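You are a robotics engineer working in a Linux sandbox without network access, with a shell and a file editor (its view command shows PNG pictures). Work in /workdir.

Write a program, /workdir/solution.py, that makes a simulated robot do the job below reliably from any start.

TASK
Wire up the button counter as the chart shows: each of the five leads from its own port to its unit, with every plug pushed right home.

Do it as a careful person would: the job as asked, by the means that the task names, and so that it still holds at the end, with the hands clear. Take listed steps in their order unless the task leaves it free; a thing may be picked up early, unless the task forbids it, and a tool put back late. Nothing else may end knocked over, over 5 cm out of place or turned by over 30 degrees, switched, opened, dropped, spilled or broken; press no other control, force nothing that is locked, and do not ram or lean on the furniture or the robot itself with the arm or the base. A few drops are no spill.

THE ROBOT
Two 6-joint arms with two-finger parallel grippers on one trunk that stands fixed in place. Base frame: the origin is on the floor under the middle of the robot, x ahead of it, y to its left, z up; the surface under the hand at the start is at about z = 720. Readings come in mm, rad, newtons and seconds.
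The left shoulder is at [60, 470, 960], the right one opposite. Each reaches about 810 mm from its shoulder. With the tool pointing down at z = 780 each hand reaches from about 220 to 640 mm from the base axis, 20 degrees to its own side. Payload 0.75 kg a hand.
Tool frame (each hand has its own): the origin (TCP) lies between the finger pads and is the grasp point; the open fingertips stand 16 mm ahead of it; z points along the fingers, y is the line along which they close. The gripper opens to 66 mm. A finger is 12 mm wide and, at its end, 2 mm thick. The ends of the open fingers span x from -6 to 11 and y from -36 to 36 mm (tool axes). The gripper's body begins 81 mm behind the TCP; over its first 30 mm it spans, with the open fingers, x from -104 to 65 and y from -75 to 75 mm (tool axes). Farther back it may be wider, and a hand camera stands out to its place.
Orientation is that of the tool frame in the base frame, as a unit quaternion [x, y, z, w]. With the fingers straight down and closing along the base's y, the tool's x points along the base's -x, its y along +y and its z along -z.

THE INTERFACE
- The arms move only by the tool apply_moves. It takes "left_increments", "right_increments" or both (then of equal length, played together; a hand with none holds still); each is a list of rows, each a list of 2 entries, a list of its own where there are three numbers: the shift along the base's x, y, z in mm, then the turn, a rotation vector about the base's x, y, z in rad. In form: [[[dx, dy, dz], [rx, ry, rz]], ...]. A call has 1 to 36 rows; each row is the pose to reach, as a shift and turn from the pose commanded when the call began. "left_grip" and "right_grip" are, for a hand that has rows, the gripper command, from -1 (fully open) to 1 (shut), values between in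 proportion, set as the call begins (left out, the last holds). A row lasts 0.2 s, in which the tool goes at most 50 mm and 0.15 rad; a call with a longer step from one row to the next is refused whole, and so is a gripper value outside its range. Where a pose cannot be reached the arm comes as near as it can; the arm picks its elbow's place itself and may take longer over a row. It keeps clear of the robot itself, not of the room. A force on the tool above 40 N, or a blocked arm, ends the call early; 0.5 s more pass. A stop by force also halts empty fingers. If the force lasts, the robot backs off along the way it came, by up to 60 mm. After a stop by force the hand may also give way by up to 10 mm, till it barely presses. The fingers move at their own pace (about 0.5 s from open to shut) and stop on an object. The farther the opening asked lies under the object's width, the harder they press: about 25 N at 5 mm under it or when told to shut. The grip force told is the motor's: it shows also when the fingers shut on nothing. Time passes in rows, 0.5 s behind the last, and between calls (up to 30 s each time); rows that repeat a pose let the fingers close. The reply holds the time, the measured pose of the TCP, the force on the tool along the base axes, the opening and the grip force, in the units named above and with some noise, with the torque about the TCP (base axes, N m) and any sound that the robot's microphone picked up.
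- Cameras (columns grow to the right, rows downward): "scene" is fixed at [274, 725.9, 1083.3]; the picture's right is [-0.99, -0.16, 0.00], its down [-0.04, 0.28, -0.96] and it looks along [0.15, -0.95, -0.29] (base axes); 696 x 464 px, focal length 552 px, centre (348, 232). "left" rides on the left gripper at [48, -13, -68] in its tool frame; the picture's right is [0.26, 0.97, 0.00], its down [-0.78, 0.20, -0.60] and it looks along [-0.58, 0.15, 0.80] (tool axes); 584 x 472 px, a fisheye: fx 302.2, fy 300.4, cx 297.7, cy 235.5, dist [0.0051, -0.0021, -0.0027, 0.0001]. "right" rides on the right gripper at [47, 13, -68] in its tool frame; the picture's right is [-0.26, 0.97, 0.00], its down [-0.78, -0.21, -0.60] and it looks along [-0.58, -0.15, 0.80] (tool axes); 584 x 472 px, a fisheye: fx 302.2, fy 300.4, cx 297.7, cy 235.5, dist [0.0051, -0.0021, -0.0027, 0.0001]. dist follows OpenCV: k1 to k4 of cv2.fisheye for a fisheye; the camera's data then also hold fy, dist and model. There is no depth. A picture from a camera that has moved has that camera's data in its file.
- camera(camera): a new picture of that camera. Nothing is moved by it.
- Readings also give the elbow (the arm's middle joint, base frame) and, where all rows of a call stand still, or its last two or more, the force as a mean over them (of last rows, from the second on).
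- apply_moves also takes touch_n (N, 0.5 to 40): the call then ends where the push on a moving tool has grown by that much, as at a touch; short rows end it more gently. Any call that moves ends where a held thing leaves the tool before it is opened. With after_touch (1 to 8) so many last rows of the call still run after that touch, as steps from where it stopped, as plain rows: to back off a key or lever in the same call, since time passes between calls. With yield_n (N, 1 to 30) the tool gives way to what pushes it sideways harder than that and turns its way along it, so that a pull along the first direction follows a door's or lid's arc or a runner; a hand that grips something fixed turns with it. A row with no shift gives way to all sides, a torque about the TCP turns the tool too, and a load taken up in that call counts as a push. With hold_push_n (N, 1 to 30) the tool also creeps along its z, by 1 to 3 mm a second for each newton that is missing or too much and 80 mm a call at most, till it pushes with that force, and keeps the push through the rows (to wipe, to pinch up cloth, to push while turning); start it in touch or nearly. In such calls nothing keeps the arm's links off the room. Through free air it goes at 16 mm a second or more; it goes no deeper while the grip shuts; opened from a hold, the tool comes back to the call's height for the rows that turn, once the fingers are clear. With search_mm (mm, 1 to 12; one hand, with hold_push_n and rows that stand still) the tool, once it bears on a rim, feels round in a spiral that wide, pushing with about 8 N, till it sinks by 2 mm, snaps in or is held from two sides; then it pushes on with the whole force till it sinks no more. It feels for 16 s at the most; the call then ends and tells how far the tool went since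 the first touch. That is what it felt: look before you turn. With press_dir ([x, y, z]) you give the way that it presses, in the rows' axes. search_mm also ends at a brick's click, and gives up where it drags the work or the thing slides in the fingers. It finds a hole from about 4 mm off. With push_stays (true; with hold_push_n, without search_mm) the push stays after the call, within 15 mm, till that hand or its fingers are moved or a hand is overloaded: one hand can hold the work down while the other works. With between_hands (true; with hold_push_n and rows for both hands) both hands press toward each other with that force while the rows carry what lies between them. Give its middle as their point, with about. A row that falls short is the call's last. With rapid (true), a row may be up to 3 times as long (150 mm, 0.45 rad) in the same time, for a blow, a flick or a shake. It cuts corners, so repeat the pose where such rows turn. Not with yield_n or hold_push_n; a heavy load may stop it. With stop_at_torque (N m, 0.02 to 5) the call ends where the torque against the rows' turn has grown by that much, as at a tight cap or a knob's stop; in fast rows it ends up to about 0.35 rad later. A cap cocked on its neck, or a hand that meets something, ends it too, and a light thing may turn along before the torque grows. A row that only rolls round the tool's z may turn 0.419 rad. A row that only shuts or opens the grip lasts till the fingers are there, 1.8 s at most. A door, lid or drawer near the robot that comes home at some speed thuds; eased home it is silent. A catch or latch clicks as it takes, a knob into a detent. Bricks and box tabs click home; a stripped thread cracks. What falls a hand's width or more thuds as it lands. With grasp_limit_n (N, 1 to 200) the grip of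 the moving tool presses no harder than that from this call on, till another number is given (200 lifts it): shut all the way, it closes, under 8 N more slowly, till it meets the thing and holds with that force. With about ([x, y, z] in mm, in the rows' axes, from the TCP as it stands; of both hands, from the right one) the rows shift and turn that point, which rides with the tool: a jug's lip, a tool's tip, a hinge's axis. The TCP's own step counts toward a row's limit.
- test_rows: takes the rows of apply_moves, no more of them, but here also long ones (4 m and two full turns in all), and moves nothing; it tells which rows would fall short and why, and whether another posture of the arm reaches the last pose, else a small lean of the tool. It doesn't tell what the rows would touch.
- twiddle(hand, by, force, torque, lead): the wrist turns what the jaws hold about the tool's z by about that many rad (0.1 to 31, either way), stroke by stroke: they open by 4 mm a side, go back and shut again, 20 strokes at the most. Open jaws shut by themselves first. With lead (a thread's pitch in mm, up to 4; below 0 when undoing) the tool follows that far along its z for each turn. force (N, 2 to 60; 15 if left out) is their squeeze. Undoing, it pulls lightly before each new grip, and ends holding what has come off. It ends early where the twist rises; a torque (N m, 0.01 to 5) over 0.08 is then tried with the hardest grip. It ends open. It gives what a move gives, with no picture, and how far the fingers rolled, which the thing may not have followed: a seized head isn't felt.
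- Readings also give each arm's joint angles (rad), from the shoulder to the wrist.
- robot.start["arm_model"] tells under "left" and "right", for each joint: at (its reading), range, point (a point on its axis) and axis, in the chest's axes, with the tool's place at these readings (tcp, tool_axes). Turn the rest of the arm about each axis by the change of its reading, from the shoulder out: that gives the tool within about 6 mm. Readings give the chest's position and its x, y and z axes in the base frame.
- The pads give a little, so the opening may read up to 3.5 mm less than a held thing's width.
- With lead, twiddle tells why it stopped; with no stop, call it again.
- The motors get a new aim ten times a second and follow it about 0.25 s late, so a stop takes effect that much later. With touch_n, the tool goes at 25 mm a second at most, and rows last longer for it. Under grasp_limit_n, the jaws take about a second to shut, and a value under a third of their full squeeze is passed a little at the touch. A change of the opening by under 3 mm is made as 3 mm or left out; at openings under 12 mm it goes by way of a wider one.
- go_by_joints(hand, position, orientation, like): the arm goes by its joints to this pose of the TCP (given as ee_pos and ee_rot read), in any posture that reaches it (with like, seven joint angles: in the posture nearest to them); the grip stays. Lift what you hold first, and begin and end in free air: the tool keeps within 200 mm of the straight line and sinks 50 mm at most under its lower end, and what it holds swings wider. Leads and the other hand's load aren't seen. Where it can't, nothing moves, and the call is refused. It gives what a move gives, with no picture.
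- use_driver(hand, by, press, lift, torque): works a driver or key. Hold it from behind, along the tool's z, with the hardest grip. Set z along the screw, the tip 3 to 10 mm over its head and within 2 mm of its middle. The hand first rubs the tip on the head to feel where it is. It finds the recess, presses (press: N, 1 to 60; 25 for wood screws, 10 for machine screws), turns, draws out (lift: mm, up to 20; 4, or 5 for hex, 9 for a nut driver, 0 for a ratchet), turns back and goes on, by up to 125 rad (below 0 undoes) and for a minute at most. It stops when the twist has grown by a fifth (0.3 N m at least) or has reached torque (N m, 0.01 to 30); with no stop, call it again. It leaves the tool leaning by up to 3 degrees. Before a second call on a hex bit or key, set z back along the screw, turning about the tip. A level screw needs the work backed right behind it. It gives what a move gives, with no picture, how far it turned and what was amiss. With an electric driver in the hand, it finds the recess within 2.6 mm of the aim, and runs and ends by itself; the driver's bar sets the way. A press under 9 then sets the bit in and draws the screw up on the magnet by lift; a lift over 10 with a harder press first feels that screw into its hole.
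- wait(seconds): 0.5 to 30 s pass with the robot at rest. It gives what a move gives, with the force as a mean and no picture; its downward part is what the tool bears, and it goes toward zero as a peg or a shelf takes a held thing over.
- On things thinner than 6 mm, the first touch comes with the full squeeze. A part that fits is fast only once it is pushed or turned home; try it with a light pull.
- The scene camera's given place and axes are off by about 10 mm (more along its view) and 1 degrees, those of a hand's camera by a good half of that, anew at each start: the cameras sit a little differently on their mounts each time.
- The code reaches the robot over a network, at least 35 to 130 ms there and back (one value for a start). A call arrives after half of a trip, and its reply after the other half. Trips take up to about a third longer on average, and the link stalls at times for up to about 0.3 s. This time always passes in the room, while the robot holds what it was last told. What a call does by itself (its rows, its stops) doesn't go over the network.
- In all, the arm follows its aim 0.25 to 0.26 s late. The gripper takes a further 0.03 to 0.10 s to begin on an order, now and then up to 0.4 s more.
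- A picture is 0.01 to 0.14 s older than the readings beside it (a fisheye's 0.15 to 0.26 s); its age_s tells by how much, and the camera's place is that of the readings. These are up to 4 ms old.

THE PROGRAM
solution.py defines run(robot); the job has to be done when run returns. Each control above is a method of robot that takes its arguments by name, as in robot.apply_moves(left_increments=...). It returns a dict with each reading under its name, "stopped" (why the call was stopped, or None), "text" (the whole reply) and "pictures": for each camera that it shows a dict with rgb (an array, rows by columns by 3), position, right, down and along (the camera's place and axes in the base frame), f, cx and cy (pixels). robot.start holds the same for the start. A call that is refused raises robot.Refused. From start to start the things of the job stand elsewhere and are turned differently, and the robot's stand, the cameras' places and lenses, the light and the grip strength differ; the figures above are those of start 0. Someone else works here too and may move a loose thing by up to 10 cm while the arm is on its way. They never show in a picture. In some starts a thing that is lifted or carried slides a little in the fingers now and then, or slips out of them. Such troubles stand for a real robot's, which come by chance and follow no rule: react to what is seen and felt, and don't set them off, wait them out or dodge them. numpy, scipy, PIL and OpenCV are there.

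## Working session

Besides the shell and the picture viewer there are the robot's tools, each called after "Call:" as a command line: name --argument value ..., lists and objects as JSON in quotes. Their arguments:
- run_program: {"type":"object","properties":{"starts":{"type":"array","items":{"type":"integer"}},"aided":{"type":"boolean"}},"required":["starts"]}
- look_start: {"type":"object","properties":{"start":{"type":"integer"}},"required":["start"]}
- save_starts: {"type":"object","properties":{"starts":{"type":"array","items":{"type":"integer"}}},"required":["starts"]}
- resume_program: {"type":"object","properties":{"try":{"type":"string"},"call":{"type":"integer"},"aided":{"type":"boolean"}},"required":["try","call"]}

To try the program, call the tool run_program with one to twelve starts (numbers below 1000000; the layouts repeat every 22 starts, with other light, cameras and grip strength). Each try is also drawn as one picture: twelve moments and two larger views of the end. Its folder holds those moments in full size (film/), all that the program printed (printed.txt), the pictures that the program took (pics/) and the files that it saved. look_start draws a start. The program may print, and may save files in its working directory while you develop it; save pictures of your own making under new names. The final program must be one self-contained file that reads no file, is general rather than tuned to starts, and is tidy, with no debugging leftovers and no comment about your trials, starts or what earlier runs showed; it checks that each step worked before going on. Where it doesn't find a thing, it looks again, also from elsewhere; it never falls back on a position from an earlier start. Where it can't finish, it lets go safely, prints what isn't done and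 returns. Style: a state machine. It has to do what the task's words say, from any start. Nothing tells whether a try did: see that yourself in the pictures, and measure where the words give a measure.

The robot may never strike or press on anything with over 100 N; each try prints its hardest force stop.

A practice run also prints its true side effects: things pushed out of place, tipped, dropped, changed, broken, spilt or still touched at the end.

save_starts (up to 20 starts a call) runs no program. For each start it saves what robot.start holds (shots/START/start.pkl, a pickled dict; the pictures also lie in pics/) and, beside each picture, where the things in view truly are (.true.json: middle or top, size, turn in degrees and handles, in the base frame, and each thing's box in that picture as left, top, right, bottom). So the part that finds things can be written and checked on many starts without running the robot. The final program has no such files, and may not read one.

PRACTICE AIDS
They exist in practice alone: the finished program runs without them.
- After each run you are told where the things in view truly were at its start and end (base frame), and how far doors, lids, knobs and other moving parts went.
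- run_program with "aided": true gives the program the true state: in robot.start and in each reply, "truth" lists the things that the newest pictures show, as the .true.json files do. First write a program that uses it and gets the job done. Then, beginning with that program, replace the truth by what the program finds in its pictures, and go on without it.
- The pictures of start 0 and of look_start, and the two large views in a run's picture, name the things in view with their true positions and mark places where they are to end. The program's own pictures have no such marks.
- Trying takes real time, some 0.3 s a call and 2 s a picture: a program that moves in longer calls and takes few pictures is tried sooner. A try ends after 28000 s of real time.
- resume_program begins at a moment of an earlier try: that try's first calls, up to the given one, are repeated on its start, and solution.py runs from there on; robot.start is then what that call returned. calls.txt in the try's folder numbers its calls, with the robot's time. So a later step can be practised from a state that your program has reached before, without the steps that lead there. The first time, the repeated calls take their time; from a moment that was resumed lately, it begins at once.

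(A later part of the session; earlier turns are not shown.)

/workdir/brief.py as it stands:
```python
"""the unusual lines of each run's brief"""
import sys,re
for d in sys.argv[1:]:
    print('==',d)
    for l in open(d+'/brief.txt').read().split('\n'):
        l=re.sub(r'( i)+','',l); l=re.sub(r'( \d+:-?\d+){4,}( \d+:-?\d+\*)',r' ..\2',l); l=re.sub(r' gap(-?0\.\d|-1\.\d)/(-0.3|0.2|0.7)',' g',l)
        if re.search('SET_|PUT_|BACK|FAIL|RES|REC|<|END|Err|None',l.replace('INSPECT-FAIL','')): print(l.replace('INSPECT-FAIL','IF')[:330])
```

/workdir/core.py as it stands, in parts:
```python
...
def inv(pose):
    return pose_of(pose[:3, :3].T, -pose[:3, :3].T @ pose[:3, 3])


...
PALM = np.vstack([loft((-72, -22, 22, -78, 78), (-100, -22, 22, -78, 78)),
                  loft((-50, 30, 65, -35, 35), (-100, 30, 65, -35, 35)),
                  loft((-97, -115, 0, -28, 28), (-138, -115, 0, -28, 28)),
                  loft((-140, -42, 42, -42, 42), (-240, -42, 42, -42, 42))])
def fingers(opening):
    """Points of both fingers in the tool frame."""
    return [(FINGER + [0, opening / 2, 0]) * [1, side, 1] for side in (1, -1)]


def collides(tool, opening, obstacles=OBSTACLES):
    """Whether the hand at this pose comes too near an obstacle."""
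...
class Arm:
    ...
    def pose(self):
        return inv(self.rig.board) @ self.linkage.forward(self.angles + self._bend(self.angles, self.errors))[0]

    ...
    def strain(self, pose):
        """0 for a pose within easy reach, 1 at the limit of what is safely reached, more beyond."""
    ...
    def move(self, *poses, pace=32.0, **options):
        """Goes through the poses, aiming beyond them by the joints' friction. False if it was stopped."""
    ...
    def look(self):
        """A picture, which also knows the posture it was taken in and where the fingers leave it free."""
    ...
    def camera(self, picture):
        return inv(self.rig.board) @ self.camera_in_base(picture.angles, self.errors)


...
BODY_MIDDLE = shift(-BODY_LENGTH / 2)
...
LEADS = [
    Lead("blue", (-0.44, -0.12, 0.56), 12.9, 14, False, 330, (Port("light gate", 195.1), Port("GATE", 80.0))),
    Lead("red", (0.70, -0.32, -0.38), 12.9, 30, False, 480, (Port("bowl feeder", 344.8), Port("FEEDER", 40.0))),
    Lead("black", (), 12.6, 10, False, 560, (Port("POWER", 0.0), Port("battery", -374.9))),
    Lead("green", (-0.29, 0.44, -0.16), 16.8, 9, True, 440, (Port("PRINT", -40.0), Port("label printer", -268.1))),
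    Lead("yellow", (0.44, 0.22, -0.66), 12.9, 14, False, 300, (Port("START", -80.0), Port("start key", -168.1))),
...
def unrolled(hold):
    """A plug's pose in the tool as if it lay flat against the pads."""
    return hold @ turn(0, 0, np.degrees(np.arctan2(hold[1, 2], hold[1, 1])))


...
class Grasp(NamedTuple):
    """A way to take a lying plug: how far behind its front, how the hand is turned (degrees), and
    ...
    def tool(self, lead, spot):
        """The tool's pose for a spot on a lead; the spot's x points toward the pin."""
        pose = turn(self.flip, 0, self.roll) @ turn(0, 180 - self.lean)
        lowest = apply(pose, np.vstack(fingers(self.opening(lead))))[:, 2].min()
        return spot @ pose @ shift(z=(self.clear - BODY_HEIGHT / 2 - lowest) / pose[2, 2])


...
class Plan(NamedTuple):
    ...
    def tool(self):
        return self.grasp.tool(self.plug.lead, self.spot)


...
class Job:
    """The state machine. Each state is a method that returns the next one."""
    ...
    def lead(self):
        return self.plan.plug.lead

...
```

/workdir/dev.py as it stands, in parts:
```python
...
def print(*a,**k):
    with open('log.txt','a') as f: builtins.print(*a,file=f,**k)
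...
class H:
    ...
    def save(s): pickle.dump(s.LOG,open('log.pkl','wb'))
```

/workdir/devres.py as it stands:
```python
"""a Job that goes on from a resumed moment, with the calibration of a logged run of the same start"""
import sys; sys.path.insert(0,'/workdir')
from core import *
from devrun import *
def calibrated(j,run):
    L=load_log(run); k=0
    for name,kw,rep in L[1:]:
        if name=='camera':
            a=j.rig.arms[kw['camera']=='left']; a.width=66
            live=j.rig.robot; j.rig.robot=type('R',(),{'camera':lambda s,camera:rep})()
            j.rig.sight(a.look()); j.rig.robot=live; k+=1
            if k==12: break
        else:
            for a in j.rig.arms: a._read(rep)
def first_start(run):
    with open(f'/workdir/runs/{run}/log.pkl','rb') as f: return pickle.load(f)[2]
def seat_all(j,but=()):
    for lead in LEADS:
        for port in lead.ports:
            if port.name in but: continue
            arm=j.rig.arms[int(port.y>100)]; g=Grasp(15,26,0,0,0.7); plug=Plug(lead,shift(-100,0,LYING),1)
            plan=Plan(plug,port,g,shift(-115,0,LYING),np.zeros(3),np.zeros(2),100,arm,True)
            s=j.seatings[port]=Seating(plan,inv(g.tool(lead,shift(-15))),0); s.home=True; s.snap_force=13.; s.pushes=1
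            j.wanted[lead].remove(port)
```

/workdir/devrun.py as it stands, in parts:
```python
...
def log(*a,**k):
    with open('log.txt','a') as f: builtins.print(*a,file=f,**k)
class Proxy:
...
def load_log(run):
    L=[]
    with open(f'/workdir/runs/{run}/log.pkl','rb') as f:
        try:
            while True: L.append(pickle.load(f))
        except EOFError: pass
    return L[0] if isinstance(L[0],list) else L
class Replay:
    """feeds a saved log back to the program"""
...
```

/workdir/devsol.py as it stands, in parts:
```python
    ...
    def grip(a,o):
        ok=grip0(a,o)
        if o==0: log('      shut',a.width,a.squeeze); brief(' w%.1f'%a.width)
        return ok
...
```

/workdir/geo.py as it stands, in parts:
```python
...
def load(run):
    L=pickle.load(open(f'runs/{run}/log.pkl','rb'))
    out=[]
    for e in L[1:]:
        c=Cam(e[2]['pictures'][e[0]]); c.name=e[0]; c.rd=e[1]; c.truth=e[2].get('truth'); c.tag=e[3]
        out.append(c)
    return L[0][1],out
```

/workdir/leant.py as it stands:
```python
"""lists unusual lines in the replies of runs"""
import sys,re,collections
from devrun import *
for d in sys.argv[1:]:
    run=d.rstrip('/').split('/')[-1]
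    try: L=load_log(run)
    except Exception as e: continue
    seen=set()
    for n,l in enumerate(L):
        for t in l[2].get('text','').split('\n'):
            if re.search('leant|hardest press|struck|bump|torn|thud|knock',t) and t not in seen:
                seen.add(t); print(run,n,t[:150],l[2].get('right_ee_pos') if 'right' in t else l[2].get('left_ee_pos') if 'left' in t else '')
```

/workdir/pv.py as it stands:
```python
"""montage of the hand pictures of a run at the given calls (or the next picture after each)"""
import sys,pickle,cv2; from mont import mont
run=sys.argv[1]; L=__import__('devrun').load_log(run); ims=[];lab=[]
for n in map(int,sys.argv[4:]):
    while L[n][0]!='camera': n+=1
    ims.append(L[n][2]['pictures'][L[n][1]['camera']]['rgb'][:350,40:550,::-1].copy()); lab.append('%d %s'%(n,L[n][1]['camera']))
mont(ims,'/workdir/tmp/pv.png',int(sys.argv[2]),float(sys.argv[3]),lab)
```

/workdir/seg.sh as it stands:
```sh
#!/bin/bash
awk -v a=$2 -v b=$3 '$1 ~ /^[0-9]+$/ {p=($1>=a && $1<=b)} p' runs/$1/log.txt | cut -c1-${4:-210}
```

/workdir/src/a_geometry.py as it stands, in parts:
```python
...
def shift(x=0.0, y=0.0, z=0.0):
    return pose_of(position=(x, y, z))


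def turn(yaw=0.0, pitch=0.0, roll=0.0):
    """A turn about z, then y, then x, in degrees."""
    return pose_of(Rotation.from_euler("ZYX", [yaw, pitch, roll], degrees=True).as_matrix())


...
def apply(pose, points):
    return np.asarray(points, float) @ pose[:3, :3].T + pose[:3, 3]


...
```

Call:
run_program --starts '[249,271,293,243,247,252,254,260]' --aided true

```text
start 249: the program ran to its end; ended at 1157 s after 748 calls; force stops 0; side effects: none; picture: runs/036_start249/film.png
truly, at the start (base frame, mm): blue lead middle [447.0, 65.0, 722.0]; blue plug middle [451.0, 251.0, 726.0], turned -1.0 degrees; blue plug middle [443.0, -121.0, 726.0], turned 178.0 degrees; red lead middle [423.0, -22.0, 723.0]; red plug middle [416.0, 252.0, 726.0], turned 3.0 degrees; red plug middle [408.0, -295.0, 726.0], turned 177.0 degrees; black lead middle [427.0, -228.0, 722.0]; black plug middle [398.0, 73.0, 726.0], turned 5.0 degrees; black plug middle [444.0, -530.0, 726.0], turned -176.0 degrees; green lead middle [465.0, -183.0, 723.0]; green plug middle [507.0, 56.0, 726.0], turned -7.0 degrees; green plug middle [423.0, -422.0, 726.0], turned 166.0 degrees; yellow lead middle [501.0, -230.0, 723.0]; yellow plug middle [475.0, -56.0, 727.0], turned 14.0 degrees; yellow plug middle [516.0, -405.0, 726.0], turned -174.0 degrees; new sieve middle [387.0, 390.0, 733.0], turned -90.0 degrees
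truly, at the end (base frame, mm): blue lead middle [450.0, 6.0, 742.0]; blue plug middle [533.0, 95.0, 766.0], turned -90.0 degrees; blue plug middle [533.0, -20.0, 766.0], turned -90.0 degrees; red lead middle [414.0, 95.0, 737.0]; red plug middle [541.0, 245.0, 766.0], turned -90.0 degrees; red plug middle [541.0, -60.0, 766.0], turned -90.0 degrees; black lead middle [452.0, -246.0, 735.0]; black plug middle [531.0, -100.0, 766.0], turned -90.0 degrees; black plug middle [531.0, -475.0, 766.0], turned -90.0 degrees; green lead middle [436.0, -210.0, 743.0]; green plug middle [530.0, -140.0, 767.0], turned -90.0 degrees; green plug middle [530.0, -368.0, 766.0], turned -89.0 degrees; yellow lead middle [441.0, -205.0, 750.0]; yellow plug middle [533.0, -180.0, 766.0], turned -90.0 degrees; yellow plug middle [533.0, -268.0, 766.0], turned -90.0 degrees; new sieve middle [387.0, 390.0, 733.0], turned -90.0 degrees
All five leads are plugged in.

start 271: the program ran to its end; ended at 1913 s after 1256 calls; force stops 0; side effects: none; picture: runs/036_start271/film.png
truly, at the start (base frame, mm): blue lead middle [447.0, 65.0, 722.0]; blue plug middle [451.0, 251.0, 726.0], turned -1.0 degrees; blue plug middle [443.0, -121.0, 726.0], turned 178.0 degrees; red lead middle [423.0, -22.0, 723.0]; red plug middle [416.0, 251.0, 726.0], turned 3.0 degrees; red plug middle [408.0, -295.0, 726.0], turned 177.0 degrees; black lead middle [427.0, -228.0, 722.0]; black plug middle [398.0, 73.0, 726.0], turned 5.0 degrees; black plug middle [444.0, -530.0, 726.0], turned -176.0 degrees; green lead middle [465.0, -183.0, 723.0]; green plug middle [507.0, 56.0, 726.0], turned -7.0 degrees; green plug middle [423.0, -422.0, 726.0], turned 166.0 degrees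; yellow lead middle [501.0, -230.0, 723.0]; yellow plug middle [475.0, -56.0, 727.0], turned 14.0 degrees; yellow plug middle [516.0, -405.0, 726.0], turned -174.0 degrees; new sieve middle [387.0, 390.0, 733.0], turned -90.0 degrees
truly, at the end (base frame, mm): blue lead middle [435.0, 38.0, 745.0]; blue plug middle [533.0, 95.0, 766.0], turned -90.0 degrees; blue plug middle [533.0, -20.0, 766.0], turned -90.0 degrees; red lead middle [452.0, 56.0, 740.0]; red plug middle [541.0, 245.0, 766.0], turned -90.0 degrees; red plug middle [541.0, -60.0, 766.0], turned -90.0 degrees; black lead middle [410.0, -270.0, 736.0]; black plug middle [531.0, -100.0, 766.0], turned -90.0 degrees; black plug middle [531.0, -475.0, 766.0], turned -90.0 degrees; green lead middle [440.0, -204.0, 750.0]; green plug middle [530.0, -140.0, 766.0], turned -90.0 degrees; green plug middle [530.0, -368.0, 766.0], turned -90.0 degrees; yellow lead middle [439.0, -223.0, 744.0]; yellow plug middle [533.0, -180.0, 766.0], turned -90.0 degrees; yellow plug middle [533.0, -268.0, 766.0], turned -90.0 degrees; new sieve middle [387.0, 390.0, 733.0], turned -90.0 degrees
All five leads are plugged in.

start 293: the program ran to its end; ended at 2428 s after 1504 calls; force stops 1, the hardest at 45 N; side effects: none; picture: runs/036_start293/film.png
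truly, at the start (base frame, mm): blue lead middle [447.0, 65.0, 722.0]; blue plug middle [451.0, 251.0, 726.0], turned -1.0 degrees; blue plug middle [443.0, -121.0, 726.0], turned 178.0 degrees; red lead middle [423.0, -22.0, 723.0]; red plug middle [416.0, 252.0, 726.0], turned 3.0 degrees; red plug middle [408.0, -295.0, 726.0], turned 177.0 degrees; black lead middle [427.0, -228.0, 722.0]; black plug middle [398.0, 73.0, 726.0], turned 5.0 degrees; black plug middle [444.0, -530.0, 726.0], turned -176.0 degrees; green lead middle [465.0, -183.0, 723.0]; green plug middle [507.0, 56.0, 726.0], turned -7.0 degrees; green plug middle [423.0, -422.0, 726.0], turned 166.0 degrees; yellow lead middle [501.0, -230.0, 723.0]; yellow plug middle [475.0, -56.0, 727.0], turned 14.0 degrees; yellow plug middle [516.0, -405.0, 726.0], turned -174.0 degrees; new sieve middle [387.0, 390.0, 733.0], turned -90.0 degrees
truly, at the end (base frame, mm): blue lead middle [435.0, 44.0, 744.0]; blue plug middle [533.0, 95.0, 766.0], turned -90.0 degrees; blue plug middle [533.0, -20.0, 765.0], turned -90.0 degrees; red lead middle [414.0, 90.0, 739.0]; red plug middle [541.0, 245.0, 766.0], turned -90.0 degrees; red plug middle [541.0, -60.0, 766.0], turned -90.0 degrees; black lead middle [406.0, -280.0, 737.0]; black plug middle [531.0, -100.0, 766.0], turned -90.0 degrees; black plug middle [531.0, -475.0, 766.0], turned -90.0 degrees; green lead middle [434.0, -281.0, 745.0]; green plug middle [530.0, -368.0, 767.0], turned 89.0 degrees; green plug middle [530.0, -141.0, 766.0], turned -88.0 degrees; yellow lead middle [450.0, -257.0, 743.0]; yellow plug middle [533.0, -180.0, 766.0], turned -90.0 degrees; yellow plug middle [533.0, -268.0, 766.0], turned -90.0 degrees; new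 sieve middle [387.0, 390.0, 733.0], turned -90.0 degrees
Not pushed home: blue lead at light gate

start 243: the program ran to its end; ended at 979 s after 610 calls; force stops 1, the hardest at 48 N; side effects: none; picture: runs/036_start243/film.png
truly, at the start (base frame, mm): blue lead middle [460.0, 15.0, 722.0]; blue plug middle [507.0, 194.0, 726.0], turned -6.0 degrees; blue plug middle [417.0, -164.0, 726.0], turned 178.0 degrees; red lead middle [472.0, 60.0, 723.0]; red plug middle [466.0, 332.0, 726.0], turned -3.0 degrees; red plug middle [453.0, -209.0, 726.0], turned 171.0 degrees; black lead middle [359.0, -104.0, 722.0]; black plug middle [411.0, 195.0, 726.0], turned -10.0 degrees; black plug middle [306.0, -404.0, 726.0], turned 170.0 degrees; green lead middle [381.0, -212.0, 723.0]; green plug middle [370.0, 31.0, 727.0], turned 6.0 degrees; green plug middle [383.0, -455.0, 726.0], turned -180.0 degrees; yellow lead middle [479.0, -223.0, 724.0]; yellow plug middle [455.0, -49.0, 726.0], turned 10.0 degrees; yellow plug middle [499.0, -398.0, 726.0], turned -173.0 degrees
truly, at the end (base frame, mm): blue lead middle [435.0, 38.0, 744.0]; blue plug middle [533.0, 95.0, 766.0], turned -90.0 degrees; blue plug middle [533.0, -20.0, 766.0], turned -91.0 degrees; red lead middle [450.0, 42.0, 751.0]; red plug middle [541.0, 245.0, 766.0], turned -90.0 degrees; red plug middle [541.0, -60.0, 766.0], turned -90.0 degrees; black lead middle [421.0, -256.0, 738.0]; black plug middle [531.0, -100.0, 766.0], turned -90.0 degrees; black plug middle [531.0, -475.0, 766.0], turned -90.0 degrees; green lead middle [440.0, -203.0, 745.0]; green plug middle [530.0, -140.0, 766.0], turned -90.0 degrees; green plug middle [530.0, -368.0, 766.0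], turned -90.0 degrees; yellow lead middle [438.0, -227.0, 745.0]; yellow plug middle [533.0, -180.0, 766.0], turned -90.0 degrees; yellow plug middle [533.0, -268.0, 766.0], turned -90.0 degrees; new sieve middle [387.0, 390.0, 733.0], turned -90.0 degrees
All five leads are plugged in.

start 247: the program ran to its end; ended at 773 s after 517 calls; force stops 0; side effects: none; picture: runs/036_start247/film.png
truly, at the start (base frame, mm): blue lead middle [406.0, 168.0, 722.0]; blue plug middle [417.0, 354.0, 726.0], turned -4.0 degrees; blue plug middle [394.0, -17.0, 726.0], turned 176.0 degrees; red lead middle [301.0, -24.0, 722.0]; red plug middle [282.0, 249.0, 726.0], turned 4.0 degrees; red plug middle [320.0, -297.0, 726.0], turned -176.0 degrees; black lead middle [355.0, -30.0, 722.0]; black plug middle [344.0, 273.0, 726.0], turned 2.0 degrees; black plug middle [366.0, -334.0, 726.0], turned -178.0 degrees; green lead middle [413.0, -156.0, 722.0]; green plug middle [433.0, 87.0, 726.0], turned -9.0 degrees; green plug middle [399.0, -399.0, 726.0], turned 176.0 degrees; yellow lead middle [439.0, -247.0, 722.0]; yellow plug middle [438.0, -71.0, 726.0], turned 2.0 degrees; yellow plug middle [440.0, -423.0, 726.0], turned -179.0 degrees; new sieve middle [337.0, 440.0, 733.0], turned -90.0 degrees
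truly, at the end (base frame, mm): blue lead middle [385.0, 90.0, 745.0]; blue plug middle [483.0, 145.0, 766.0], turned -90.0 degrees; blue plug middle [483.0, 30.0, 766.0], turned -90.0 degrees; red lead middle [364.0, 140.0, 740.0]; red plug middle [491.0, 295.0, 766.0], turned -90.0 degrees; red plug middle [491.0, -10.0, 766.0], turned -90.0 degrees; black lead middle [394.0, -213.0, 747.0]; black plug middle [481.0, -50.0, 766.0], turned -90.0 degrees; black plug middle [481.0, -425.0, 766.0], turned 90.0 degrees; green lead middle [365.0, -212.0, 740.0]; green plug middle [480.0, -90.0, 766.0], turned -90.0 degrees; green plug middle [480.0, -318.0, 766.0], turned -90.0 degrees; yellow lead middle [389.0, -175.0, 744.0]; yellow plug middle [483.0, -130.0, 766.0], turned -90.0 degrees; yellow plug middle [483.0, -218.0, 766.0], turned -90.0 degrees; new sieve middle [337.0, 440.0, 733.0], turned -90.0 degrees
All five leads are plugged in.

start 252: the program ran to its end; ended at 878 s after 562 calls; force stops 0; side effects: none; picture: runs/036_start252/film.png
truly, at the start (base frame, mm): blue lead middle [395.0, 4.0, 722.0]; blue plug middle [412.0, 190.0, 726.0], turned -5.0 degrees; blue plug middle [377.0, -181.0, 726.0], turned 175.0 degrees; red lead middle [268.0, 30.0, 723.0]; red plug middle [235.0, 302.0, 726.0], turned 8.0 degrees; red plug middle [276.0, -242.0, 726.0], turned 171.0 degrees; black lead middle [299.0, -180.0, 724.0]; black plug middle [274.0, 120.0, 726.0], turned 9.0 degrees; black plug middle [341.0, -480.0, 726.0], turned -173.0 degrees; green lead middle [323.0, -82.0, 722.0]; green plug middle [357.0, 158.0, 726.0], turned -7.0 degrees; green plug middle [291.0, -323.0, 726.0], turned 179.0 degrees; yellow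 lead middle [407.0, -203.0, 722.0]; yellow plug middle [442.0, -31.0, 726.0], turned -12.0 degrees; yellow plug middle [371.0, -375.0, 726.0], turned 168.0 degrees; new sieve middle [337.0, 440.0, 733.0], turned -90.0 degrees
truly, at the end (base frame, mm): blue lead middle [386.0, 86.0, 742.0]; blue plug middle [483.0, 145.0, 766.0], turned -90.0 degrees; blue plug middle [483.0, 30.0, 766.0], turned -90.0 degrees; red lead middle [402.0, 116.0, 746.0]; red plug middle [491.0, 295.0, 766.0], turned -90.0 degrees; red plug middle [491.0, -10.0, 766.0], turned -90.0 degrees; black lead middle [434.0, -181.0, 737.0]; black plug middle [481.0, -50.0, 766.0], turned -91.0 degrees; black plug middle [481.0, -425.0, 766.0], turned -90.0 degrees; green lead middle [363.0, -200.0, 740.0]; green plug middle [480.0, -90.0, 766.0], turned -90.0 degrees; green plug middle [480.0, -318.0, 766.0], turned -90.0 degrees; yellow lead middle [387.0, -173.0, 748.0]; yellow plug middle [483.0, -130.0, 766.0], turned -90.0 degrees; yellow plug middle [483.0, -218.0, 766.0], turned -90.0 degrees; new sieve middle [337.0, 440.0, 733.0], turned -90.0 degrees
All five leads are plugged in.

start 254: the program ran to its end; ended at 774 s after 482 calls; force stops 0; side effects: none; picture: runs/036_start254/film.png
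truly, at the start (base frame, mm): blue lead middle [460.0, 49.0, 722.0]; blue plug middle [460.0, 235.0, 726.0], turned 0.0 degrees; blue plug middle [459.0, -137.0, 726.0], turned 179.0 degrees; red lead middle [369.0, -75.0, 723.0]; red plug middle [332.0, 188.0, 726.0], turned -11.0 degrees; red plug middle [404.0, -340.0, 726.0], turned 175.0 degrees; black lead middle [357.0, -106.0, 722.0]; black plug middle [384.0, 197.0, 726.0], turned -5.0 degrees; black plug middle [329.0, -408.0, 726.0], turned 175.0 degrees; green lead middle [465.0, -198.0, 722.0]; green plug middle [512.0, 41.0, 726.0], turned -11.0 degrees; green plug middle [418.0, -437.0, 726.0], turned 169.0 degrees; yellow lead middle [503.0, -217.0, 722.0]; yellow plug middle [504.0, -41.0, 726.0], turned -2.0 degrees; yellow plug middle [503.0, -393.0, 726.0], turned -180.0 degrees; new sieve middle [387.0, 390.0, 733.0], turned -90.0 degrees
truly, at the end (base frame, mm): blue lead middle [434.0, 37.0, 746.0]; blue plug middle [533.0, 95.0, 766.0], turned -94.0 degrees; blue plug middle [533.0, -20.0, 766.0], turned -90.0 degrees; red lead middle [438.0, 55.0, 751.0]; red plug middle [541.0, 245.0, 766.0], turned -90.0 degrees; red plug middle [541.0, -60.0, 766.0], turned -90.0 degrees; black lead middle [409.0, -267.0, 737.0]; black plug middle [531.0, -100.0, 766.0], turned -90.0 degrees; black plug middle [531.0, -475.0, 766.0], turned -90.0 degrees; green lead middle [416.0, -250.0, 742.0]; green plug middle [530.0, -139.0, 766.0], turned -92.0 degrees; green plug middle [530.0, -368.0, 766.0], turned -90.0 degrees; yellow lead middle [439.0, -217.0, 744.0]; yellow plug middle [533.0, -180.0, 766.0], turned -90.0 degrees; yellow plug middle [533.0, -268.0, 766.0], turned -90.0 degrees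; new sieve middle [387.0, 390.0, 733.0], turned -90.0 degrees
All five leads are plugged in.

start 260: the program ran to its end; ended at 779 s after 527 calls; force stops 0; side effects: none; picture: runs/036_start260/film.png
truly, at the start (base frame, mm): blue lead middle [506.0, 5.0, 722.0]; blue plug middle [507.0, 191.0, 726.0], turned 0.0 degrees; blue plug middle [509.0, -181.0, 726.0], turned -180.0 degrees; red lead middle [330.0, -12.0, 722.0]; red plug middle [302.0, 261.0, 726.0], turned 6.0 degrees; red plug middle [356.0, -285.0, 726.0], turned -176.0 degrees; black lead middle [365.0, -214.0, 722.0]; black plug middle [362.0, 90.0, 726.0], turned 0.0 degrees; black plug middle [367.0, -518.0, 726.0], turned -180.0 degrees; green lead middle [467.0, -154.0, 722.0]; green plug middle [467.0, 87.0, 726.0], turned 9.0 degrees; green plug middle [433.0, -394.0, 726.0], turned 174.0 degrees; yellow lead middle [447.0, -113.0, 724.0]; yellow plug middle [408.0, 59.0, 726.0], turned 13.0 degrees; yellow plug middle [494.0, -282.0, 726.0], turned -162.0 degrees; new sieve middle [387.0, 390.0, 733.0], turned -90.0 degrees
truly, at the end (base frame, mm): blue lead middle [442.0, 43.0, 748.0]; blue plug middle [533.0, 95.0, 766.0], turned -78.0 degrees; blue plug middle [533.0, -20.0, 766.0], turned -89.0 degrees; red lead middle [435.0, 58.0, 740.0]; red plug middle [541.0, 245.0, 766.0], turned -90.0 degrees; red plug middle [541.0, -60.0, 766.0], turned -90.0 degrees; black lead middle [403.0, -285.0, 735.0]; black plug middle [531.0, -100.0, 766.0], turned -90.0 degrees; black plug middle [531.0, -475.0, 766.0], turned -90.0 degrees; green lead middle [448.0, -210.0, 741.0]; green plug middle [530.0, -140.0, 767.0], turned -91.0 degrees; green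 plug middle [530.0, -368.0, 766.0], turned -91.0 degrees; yellow lead middle [437.0, -222.0, 748.0]; yellow plug middle [533.0, -180.0, 766.0], turned -90.0 degrees; yellow plug middle [533.0, -268.0, 766.0], turned -90.0 degrees; new sieve middle [387.0, 390.0, 733.0], turned -90.0 degrees
All five leads are plugged in.
```

```bash
cd /workdir; python brief.py runs/036_start271 runs/036_start293 | sed 's/check g[^R]*RESEAT.*/check R/' | cut -c1-230 | awk '/check R/{n++; next} {if(n)print "   ("n" re-pushes)"; n=0; print}'; python leant.py runs/036_*
```

```text
== runs/036_start271
  71 gre(-39,158,82)? r(182,18,0,0,-0.3)s109 move: w2.5 SET_DOWN
 135 gre(-23,4,32) r(15,26,-10,0,0.7)>PRINT: w10.8 SET_DOWN
 155 gre(-185,65,86) r(15,18)>PRINT: w10.8 SET_DOWN
 177 gre(-161,-302,-62) r(15,18)>PRINT: w10.8 SET_DOWN
 197 gre(-186,7,53) r(15,11)>PRINT: w10.8 SET_DOWN
 217 gre(-173,-43,35) r(15,11)>PRINT: w10.8 SET_DOWN
 241 gre(-202,-16,48) r(15,11)>PRINT: w10.8 SET_DOWN
 265 gre(-132,-415,-56) r(15,4)>label p: w10.8 SET_DOWN
 285 gre(-199,-55,21) r(15,18,-10,0,0.7)>PRINT: w10.8 SET_DOWN
 307 gre(-220,-79,5) r(15,18,-10,0,0.7)>PRINT: w10.8 SET_DOWN
 326 gre(-182,45,32) r(15,18)>PRINT: w10.8 SET_DOWN
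 347 gre(-199,-179,-12) r(15,4)>label p: w10.8 SET_DOWN
 366 gre(-222,-34,21) r(15,11)>PRINT: w10.8 SET_DOWN
 385 gre(-219,-121,-6) r(15,4)>label p: w10.8 SET_DOWN
 404 gre(-227,27,26) r(15,18)>PRINT: w10.8 SET_DOWN
 425 gre(-221,-163,-19) r(15,4)>label p: w10.8 SET_DOWN
 445 gre(-249,10,31) r(15,11)>PRINT: w10.8 SET_DOWN
 464 gre(-240,-62,10) r(15,11)>PRINT: w10.8 SET_DOWN
 483 gre(-221,64,37) r(15,18)>PRINT: w10.8 SET_DOWN
 504 gre(-198,-141,-34) r(15,11)>label p: w11.0 SET_DOWN
 525 gre(-204,104,22) r(15,18)>PRINT: w10.8 SET_DOWN
 547 gre(-239,-97,-13) r(15,11)>label p: w10.8 SET_DOWN
 567 gre(-242,102,35) r(15,11)>PRINT: w10.8 SET_DOWN
 587 gre(-246,-145,-38) r(15,11)>label p: w10.8 SET_DOWN
 607 gre(-202,-70,7) r(15,11)>PRINT: w10.8 SET_DOWN
 628 bla(-148,174,96) r(15,34,-10,0,0.7)>POWER: w12.0 SET_DOWN
 660 gre(-218,-200,-35) r(15,18)>label p: w10.8 SET_DOWN
 681 gre(-201,-219,-36) r(15,18)>label p: w10.8 SET_DOWN
 700 gre(-207,-98,20) r(15,4)>label p: w10.8 SET_DOWN
 721 gre(-153,-76,68) r(11,11)>PRINT: w10.8 SET_DOWN
 740 gre(-187,-73,70) r(15,18,10,0,0.7)>PRINT: w10.8 SET_DOWN
 916 blu(-97,-67,-65) r(98,4,0,0,-0.3)s109 move: w2.1 SET_DOWN
 972 gre(-165,-381,-64) r(15,11,-10,0,0.7)>label p: w10.8 SET_DOWN
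1057 red(-175,-120,-102) r(5,4,0,0,5.2) move: w11.7 SET_DOWN PUT_BACK
   (9 re-pushes)
END calls 1256 cpu 192 wall 2638 missing []
== runs/036_start293
  35 yel(-30,-303,-83) r(15,18,15,0,0.7)>start k: w12.1 h.72 .. 10:15* 10:15 gapNone/-0.3
  70 gre(-39,156,82)? r(182,18,0,0,-0.3)s109 move: w2.5 SET_DOWN IF
 168 gre(-138,-147,-54) r(74,18,0,0,-0.3) move: w2.2 SET_DOWN
 192 gre(-163,-159,-52) r(50,18,0,0,-0.3) move: w1.9 SET_DOWN
 212 gre(-186,-203,-68) r(15,18)>PRINT: w10.8 SET_DOWN
 231 gre(-192,15,39) r(15,11)>PRINT: w10.8 SET_DOWN
 252 gre(-162,-3,29) r(15,11)>PRINT: w10.8 SET_DOWN
 271 gre(-200,51,42) r(15,18)>PRINT: w10.8 SET_DOWN
 293 gre(-73,-20,-2) r(15,18)>PRINT: w10.8 SET_DOWN
 318 gre(-204,146,67) r(15,18)>PRINT: w10.8 SET_DOWN
 339 gre(-201,-186,-60) r(15,18)>PRINT: w10.8 SET_DOWN
 358 gre(-203,88,43) r(15,18)>PRINT: w10.8 SET_DOWN
 380 gre(-226,-224,-71) r(15,18)>PRINT: w10.8 SET_DOWN
 399 gre(-204,-17,30) r(15,11)>PRINT: w10.8 SET_DOWN
 420 gre(-180,-42,27) r(15,11)>PRINT: w10.8 SET_DOWN
 439 gre(-224,30,41) r(15,11)>PRINT: w10.8 SET_DOWN
 460 gre(-194,-59,19) r(15,11)>PRINT: w10.8 SET_DOWN
 479 gre(-221,-33,34) r(15,11)>PRINT: w10.8 SET_DOWN
 500 gre(-197,-100,20) r(15,18,-10,0,0.7)>PRINT: w10.8 SET_DOWN
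 519 gre(-184,-73,31) r(15,11)>PRINT: w10.8 SET_DOWN
 541 gre(-68,0,8) r(15,18)>PRINT: w10.8 SET_DOWN
 566 gre(-206,125,70) r(15,18)>PRINT: w10.8 SET_DOWN
 589 gre(-182,-241,-45) r(15,26)>PRINT: w10.8 SET_DOWN
 608 gre(-246,7,58) r(15,11)>PRINT: w10.8 SET_DOWN
 627 gre(-213,-63,39) r(15,11)>PRINT: w10.8 SET_DOWN
 646 gre(-240,67,57) r(15,11)>PRINT: w10.8 SET_DOWN
 669 gre(-203,-262,-58) r(15,18)>label p: w10.8 SET_DOWN
 696 gre(-247,103,63) r(15,18)>PRINT: w10.8 SET_DOWN
 717 gre(-73,37,33) r(15,18)>PRINT: w10.8 SET_DOWN
 742 gre(-232,178,85) r(15,26)>PRINT: w10.8 SET_DOWN
 763 gre(-199,-164,-41) r(15,18)>PRINT: w10.8 SET_DOWN
 788 gre(-249,140,73) r(15,18)>PRINT: w10.8 SET_DOWN
 809 gre(-239,-187,-61) r(15,18)>PRINT: w10.8 SET_DOWN
 828 gre(-183,24,21) r(15,18)>PRINT: w10.8 SET_DOWN
 850 gre(-200,-129,-12) r(15,26)>PRINT: w10.8 SET_DOWN
 869 gre(-243,-53,-129) r(15,18,15,0,0.7)>PRINT: w10.8 DRAPED880 PUT_BACK
 890 gre(-234,-42,43) r(15,11)>PRINT: w10.8 SET_DOWN
 911 gre(-236,-61,24) r(15,11)>PRINT: w11.2 SET_DOWN
 930 gre(-202,-12,24) r(15,11)>PRINT: w10.8 SET_DOWN
1064 gre(-178,-279,-50) r(15,18)>label p: w11.2 SET_DOWN
1083 gre(-185,85,34) r(15,18)>PRINT: w10.8 SET_DOWN
1106 gre(-165,-193,-33) r(15,18)>PRINT: w11.2 SET_DOWN
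1131 gre(-209,172,67) r(15,26)>PRINT: w10.8 SET_DOWN
1156 red(-143,-130,-89) l(206,34,0,0,-0.3)s130 move: w2.5 SET_DOWN
1180 gre(-88,-175,-53) r(15,18)>PRINT: w12.4 <1194 force> SET_DOWN PUT_BACK
1250 gre(-167,-186,-42) r(15,11)>label p: w18.9 h.78 SET_DOWN
1273 gre(-72,-161,-1) r(15,11)>PRINT: w19.5 h.89 SET_DOWN
1294 gre(-100,-56,34) r(15,11)>PRINT: w15.8 h.80 4:1 7:1 8:1 BACK_OFF h.80 .. 13:10* 13:10 g
1378 gre(-160,-200,-65) r(62,18,0,0,-0.3) move: w2.5 SET_DOWN
   (4 re-pushes)
END calls 1504 cpu 267 wall 3280 missing ['light gate']
```

```bash
cd /workdir && ./seg.sh 036_start271 135 241 200 | grep -v "survey\|inspect"; python pv.py 036_start271 4 0.66 155 166 171 177 188 193 197 208
```

```text
 135 choose   -> approach green [-10, 13, -40, 33, 0, 0] 1.89 right (15, 26, -10, 0, 0.7) PRINT direct slide [-17. -11.] err [-0.4, 0.5, -2.0, 20.6, -0.2]
 135 approach -> grasp 
      shut 10.8 33.1
 138 grasp    -> lift w 10.8/33 err [  0.4  -0.3  -3.  179.5  -0. ] roll 0 pads [-19.    0.    4.3]
 143 lift     -> set_down 
 155 choose   -> approach green [-184, 81, -40, 87, -1, -1] 1.82 right (15, 18, 0, 0, 0.7) PRINT direct slide [ -1. -20.] err [-2.6, 4.6, -2.4, 15.7, -0.9]
 155 approach -> grasp 
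      shut 10.8 32.9
 158 grasp    -> lift w 10.8/32 err [-0.4  1.  -3.  89.9  0. ] roll 0 pads [-16.2   0.    1.4]
 163 lift     -> set_down 
 177 choose   -> approach green [-154, -317, -40, -63, 1, -3] 1.73 right (15, 18, 0, 0, 0.7) PRINT direct slide [-9. 18.] err [-0.7, -3.4, -2.8, -35.8, 0.8]
 177 approach -> grasp 
      shut 10.8 33.3
 180 grasp    -> lift w 10.8/33 err [  0.6  -3.   -3.  155.7  -0. ] roll 0 pads [-18.    0.    1.7]
 185 lift     -> set_down 
 197 choose   -> approach green [-177, 20, -39, 54, 0, 1] 1.85 right (15, 11, 0, 0, 0.7) PRINT direct slide [-12. -16.] err [-2.3, 2.8, -1.9, 8.9, -0.4]
 197 approach -> grasp 
      shut 10.8 33.2
 200 grasp    -> lift w 10.8/33 err [ -0.   -0.3  -3.  123.3   0. ] roll 0 pads [-16.5   0.    1. ]
 205 lift     -> set_down 
 217 choose   -> approach green [-160, -34, -38, 35, -3, -14] 1.65 right (15, 11, 0, 0, 0.7) PRINT direct slide [-16. -11.] err [5.0, -4.4, -0.9, 14.1, -2.8]
 217 approach -> grasp 
      shut 10.8 32.9
 220 grasp    -> lift w 10.8/32 err [  1.1  -0.   -3.  -10.    0. ] roll 0 pads [-16.6   0.    1. ]
 225 lift     -> set_down 
 241 choose   -> approach green [-192, -5, -39, 48, 0, -4] 1.84 right (15, 11, 0, 0, 0.7) PRINT direct slide [-13. -15.] err [1.2, -0.5, -1.9, 8.4, -0.0]
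 241 approach -> grasp 
      shut 10.8 32.9
```

View /workdir/tmp/pv.png

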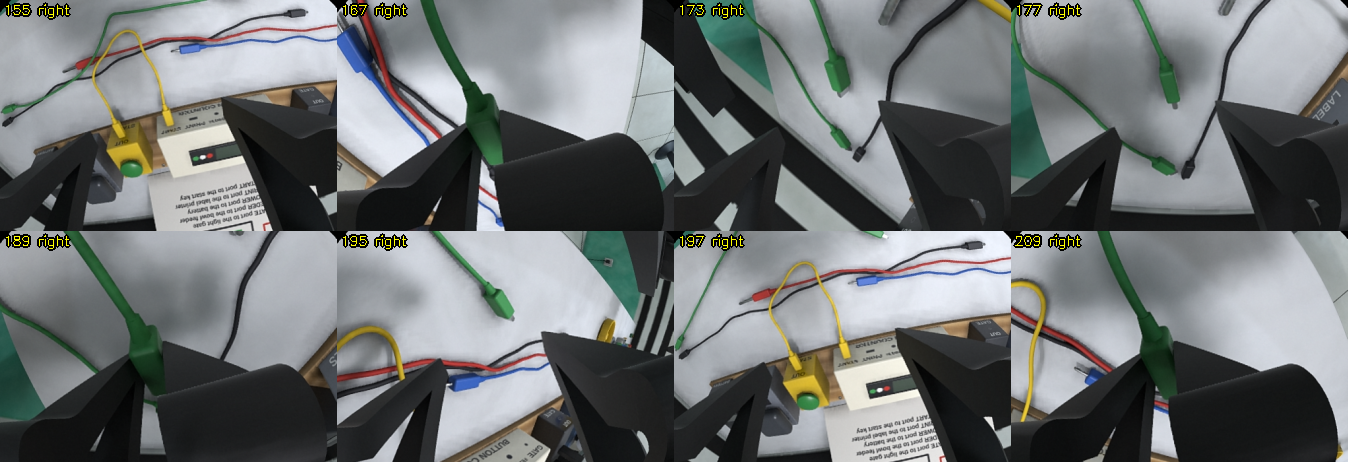

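```bash
cd /workdir && cat > troll.py <<'E'
from devres import *
class R: start=first_start('036_start271')
j=Job(R()); calibrated(j,'036_start271'); lead=LEADS[3]
hold=inv(Grasp(15,18,0,0,0.7).tool(lead,shift(-15)))
a=j.rig.arms[0]
for x,y in ((-180,0),(-180,-300),(-120,-150),(-180,150)):
    row=[]
    for yaw in (-90,-60,-30,0,30,60,90):
        best=[]
        for s in (-1,1):
            m=0
            for r in range(15,151,15):
                T=shift(x,y,70)@turn(yaw,0,s*r)@inv(BODY_MIDDLE)@inv(hold)
                if a.strain(T)>1 or collides(T,12): break
                m=r
            best.append(s*m)
        row.append('%d:%s'%(yaw,best))
    print((x,y),' '.join(row))
for r in (30,40,45,50,55,60,70,90,110): 
    T=turn(0,0,r)@inv(BODY_MIDDLE)@inv(hold); print(r,'lowest palm %.0f finger %.0f'%(apply(T,PALM)[:,2].min(),apply(T,np.vstack(fingers(12)))[:,2].min()),end='; ')
print(a.linkage.range.round(2))
L=load_log('036_start271'); print([t for t in L[177][2]['truth'] if t['name']=='green plug'])
E
python troll.py
```

```text
(-180, 0) -90:[-15, 15] -60:[-15, 30] -30:[-30, 30] 0:[-45, 15] 30:[-60, 90] 60:[-60, 75] 90:[-45, 60]
(-180, -300) -90:[-60, 15] -60:[-75, 15] -30:[-90, 15] 0:[-105, 105] 30:[-60, 105] 60:[-15, 90] 90:[-15, 75]
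(-120, -150) -90:[-30, 15] -60:[-45, 30] -30:[-60, 15] 0:[-75, 90] 30:[-105, 75] 60:[-60, 60] 90:[-15, 45]
(-180, 150) -90:[0, 0] -60:[0, 0] -30:[0, 45] 0:[0, 30] 30:[-15, 75] 60:[-60, 60] 90:[-60, 15]
30 lowest palm 19 finger -9; 40 lowest palm 8 finger -10; 45 lowest palm -1 finger -10; 50 lowest palm -11 finger -10; 55 lowest palm -20 finger -10; 60 lowest palm -30 finger -13; 70 lowest palm -47 finger -22; 90 lowest palm -78 finger -39; 110 lowest palm -127 finger -68; [[-3.05  3.05]
 [-1.82  1.22]
 [ 0.03  3.11]
 [-3.05  3.05]
 [-1.83  2.2 ]
 [-3.05  3.05]]
[{'name': 'green plug', 'centre': [386.0, -399.0, 728.0], 'size': [17.0, 12.0, 51.0], 'yaw': -117.0, 'tilt': 90, 'foot_top_z': [720.0, 737.0]}, {'name': 'green plug', 'centre': [411.0, -527.0, 726.0], 'size': [17.0, 12.0, 51.0], 'yaw': 53.0, 'tilt': 90, 'foot_top_z': [720.0, 732.0]}]
```

```bash
cd /workdir && cat > tside.py <<'E'
from devrun import *
import sys
for run in sys.argv[1:]:
    L=load_log(run); last=None; out=[]
    for n,l in enumerate(L):
        T=[t for t in l[2].get('truth') or [] if t['name']=='green plug']
        if l[0]=='camera' and len(T)==2 and all(t['foot_top_z'][0]<724 or t['centre'][2]>764 and t['centre'][0]>525 for t in T):
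            s=' '.join('%d,%d,%d:%s'%(t['centre'][0]-547,t['centre'][1]+100,(t['yaw']+270)%360-180,'P' if t['centre'][2]>760 else '%d'%(t['foot_top_z'][1]-720)) for t in T)
            key=tuple((round(t['centre'][0]/25),round(t['centre'][1]/25),t['foot_top_z'][1]) for t in T)
            if key!=last: out.append('%d[%s]'%(n,s))
            last=key
    print(run,' '.join(out[:int(40)])); del L
E
python tside.py 036_start271 | cut -c1-1700
```

```text
036_start271 3[-40,156,83:12 -124,-322,-104:13] 90[-72,-34,38:17 -118,-394,-108:17] 105[-24,4,33:18 -118,-394,-106:17] 107[-24,4,12:17 -117,-394,-107:17] 153[-183,60,71:17 -129,-395,-79:17] 173[-161,-299,-27:17 -136,-427,143:12] 195[-185,4,45:17 -132,-415,-39:17] 215[-179,-39,21:17 -132,-415,-40:17] 235[-204,-17,40:17 -132,-415,-33:17] 259[-197,-59,8:17 -132,-414,-14:17] 283[-197,-59,55:17 -161,-79,-118:17] 303[-222,-78,38:17 -161,-79,-66:17] 324[-182,40,29:17 -161,-79,-118:17] 343[-201,-178,-3:24 -158,-75,142:17] 364[-222,-37,74:17 -162,-82,66:17] 383[-220,-118,15:17 -162,-82,91:17] 402[-226,23,118:17 -162,-82,-132:17] 421[-224,-161,-74:24 -162,-82,-155:17] 443[-249,7,-54:17 -162,-82,69:17] 462[-242,-57,-81:17 -162,-82,-83:17] 481[-221,61,111:17 -162,-82,67:17] 500[-200,-138,-73:22 -158,-80,156:24] 522[-205,102,65:17 -157,-82,57:17] 543[-241,-97,-103:17 -157,-82,90:17] 564[-242,100,163:17 -157,-82,55:17] 585[-244,-138,-100:24 -157,-82,71:17] 605[-202,-75,27:17 -154,-80,62:17] 624[-220,-198,-36:17 -154,-80,55:17] 677[-202,-217,-25:17 -154,-80,68:17] 698[-208,-100,43:17 -155,-78,78:17] 717[-183,-237,-13:17 -155,-78,67:17] 738[-208,-194,15:17 -185,-79,61:17] 757[-274,-306,-69:18 -158,-383,-132:20] 800[-17,-40,0:P -165,-380,-154:19] 989[-17,-40,1:P -188,-380,-98:12] 1020[-17,-41,2:P -17,-268,0:P] 1068[-17,-41,2:P -17,-268,-1:P]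 1077[-17,-40,-1:P -17,-267,-4:P] 1091[-17,-40,-1:P -17,-267,-4:P]
```

```bash
cd /workdir && cat >> devres.py <<'E'
class Handover(Exception): pass
def resumed(robot,run,n,old):
    """replays a logged run through its own version of the program, and hands its state to the present one"""
    import importlib.util, core
    spec=importlib.util.spec_from_file_location('old','/workdir/cores/%s.py'%old); c=importlib.util.module_from_spec(spec); spec.loader.exec_module(c)
    import os
    cache='/workdir/tmp/state_%s_%d.pkl'%(run,n); sys.modules['old']=c
    if not os.path.exists(cache):
        r=Replay(run); j=c.Job(r); state=j.calibrate
        while r.n<n: state=state()
        assert r.n==n,r.n
        j.rig.robot=None; pickle.dump((j,state.__name__),open(cache,'wb'))
    class U(pickle.Unpickler):
        def find_class(s,m,name): return getattr(core,name) if m=='old' else super().find_class(m,name)
    j,state=U(open(cache,'rb')).load(); j.rig.robot=robot
    same={l:l for l in core.LEADS}
    def fix(p): p.lead=same[p.lead]
    for p in j.table.plugs+[j.plan.plug]+[s.plan.plug for s in j.seatings.values()]+[s.plug for s in j.planner.setbacks]: fix(p)
    j.planner.left=[(same[l],p) for l,p in j.planner.left]
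    return j,state
def greens(r):
    T=r.camera(camera='scene')['truth']
    return ' | '.join('%d,%d,%d:%s'%(t['centre'][0]-547,t['centre'][1]+100,(t['yaw']+270)%360-180,[round(z-720) for z in t['foot_top_z']]) for t in T if t['name']=='green plug')
E
python -c "
from devres import *
j,s=resumed(None,'036_start271',205,'core_036'); print(s,j.arm.width,j.lead.colour)"
cat > solution.py <<'E'
import sys; sys.path.insert(0,'/workdir')
from devres import *
def run(robot):
    r=Proxy(robot); j,_=resumed(r,'036_start271',205,'core_036'); a=j.arm; hold=unrolled(j.hold)
    at=lambda z,roll,yaw=20: shift(-180,-60,z)@turn(yaw,0,roll)@inv(BODY_MIDDLE)@inv(hold)
    log('start',greens(r))
    for z,roll in ((60,0),(60,30),(60,45),(60,60),(60,75),(60,90),(60,100),(60,45),(0,45),(-33,45)):
        a.move(at(z,roll)); log(z,roll,'%.1f'%a.strain(at(z,roll)),greens(r))
    a.grip(21); log('open',greens(r)); a.look()
    a.move(a.pose@shift(z=-60)); log('away',greens(r)); a.look()
    r.save()
E
```

```text
lift 10.8 green
```

Call:
resume_program --try "036_start271" --call 205 --aided true

```text
start 271: the program ran to its end; ended at 353 s after 27 calls; force stops 0; side effects: none; picture: runs/037_start271/film.png
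truly, at the start (base frame, mm): blue lead middle [447.0, 65.0, 722.0]; blue plug middle [451.0, 251.0, 726.0], turned -1.0 degrees; blue plug middle [443.0, -121.0, 726.0], turned 178.0 degrees; red lead middle [423.0, -22.0, 723.0]; red plug middle [416.0, 251.0, 726.0], turned 3.0 degrees; red plug middle [408.0, -295.0, 726.0], turned 177.0 degrees; black lead middle [427.0, -228.0, 722.0]; black plug middle [398.0, 73.0, 726.0], turned 5.0 degrees; black plug middle [444.0, -530.0, 726.0], turned -176.0 degrees; green lead middle [465.0, -183.0, 723.0]; green plug middle [507.0, 56.0, 726.0], turned -7.0 degrees; green plug middle [423.0, -422.0, 726.0], turned 166.0 degrees; yellow lead middle [501.0, -230.0, 723.0]; yellow plug middle [475.0, -56.0, 727.0], turned 14.0 degrees; yellow plug middle [516.0, -405.0, 726.0], turned -174.0 degrees; new sieve middle [387.0, 390.0, 733.0], turned -90.0 degrees
truly, at the end (base frame, mm): blue lead middle [447.0, 65.0, 722.0]; blue plug middle [451.0, 251.0, 726.0], turned -1.0 degrees; blue plug middle [439.0, -121.0, 726.0], turned 176.0 degrees; red lead middle [423.0, -22.0, 723.0]; red plug middle [416.0, 251.0, 726.0], turned 3.0 degrees; red plug middle [408.0, -295.0, 726.0], turned 177.0 degrees; black lead middle [427.0, -228.0, 722.0]; black plug middle [398.0, 73.0, 726.0], turned 7.0 degrees; green lead middle [310.0, -320.0, 728.0]; green plug middle [366.0, -157.0, 728.0], turned -76.0 degrees; green plug middle [415.0, -515.0, 728.0], turned -128.0 degrees; yellow lead middle [439.0, -223.0, 746.0]; yellow plug middle [533.0, -180.0, 766.0], turned -90.0 degrees; yellow plug middle [533.0, -268.0, 766.0], turned -90.0 degrees; new sieve middle [387.0, 390.0, 733.0], turned -90.0 degrees; clamp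 nut middle [457.0, 600.0, 869.0], turned -90.0 degrees
```

```bash
cd /workdir && cat $(ls -d runs/* | tail -1)/log.txt
```

```text
start -185,4,-75:[0, 17] | -132,-415,-39:[0, 17]
60 0 0.0 -180,-61,170:[98, 115] | -132,-415,106:[0, 17]
60 30 0.0 -180,-63,20:[98, 119] | -132,-415,102:[0, 17]
60 45 0.0 -181,-64,20:[95, 116] | -132,-415,99:[0, 17]
60 60 0.2 -179,-65,20:[95, 114] | -132,-415,95:[0, 17]
60 75 0.4 -178,-66,20:[96, 112] | -132,-415,86:[0, 17]
60 90 0.6 -179,-66,20:[96, 108] | -132,-415,58:[0, 17]
60 100 7.6 -179,-66,20:[91, 106] | -132,-415,7:[0, 17]
60 45 0.0 -179,-63,20:[97, 117] | -132,-415,103:[0, 17]
0 45 0.2 -178,-63,20:[36, 57] | -132,-415,-2:[0, 17]
-33 45 0.3 -178,-64,20:[3, 24] | -132,-415,-47:[0, 17]
open -180,-57,24:[0, 18] | -132,-415,-38:[0, 17]
away -181,-57,14:[0, 17] | -132,-415,-38:[0, 17]
```

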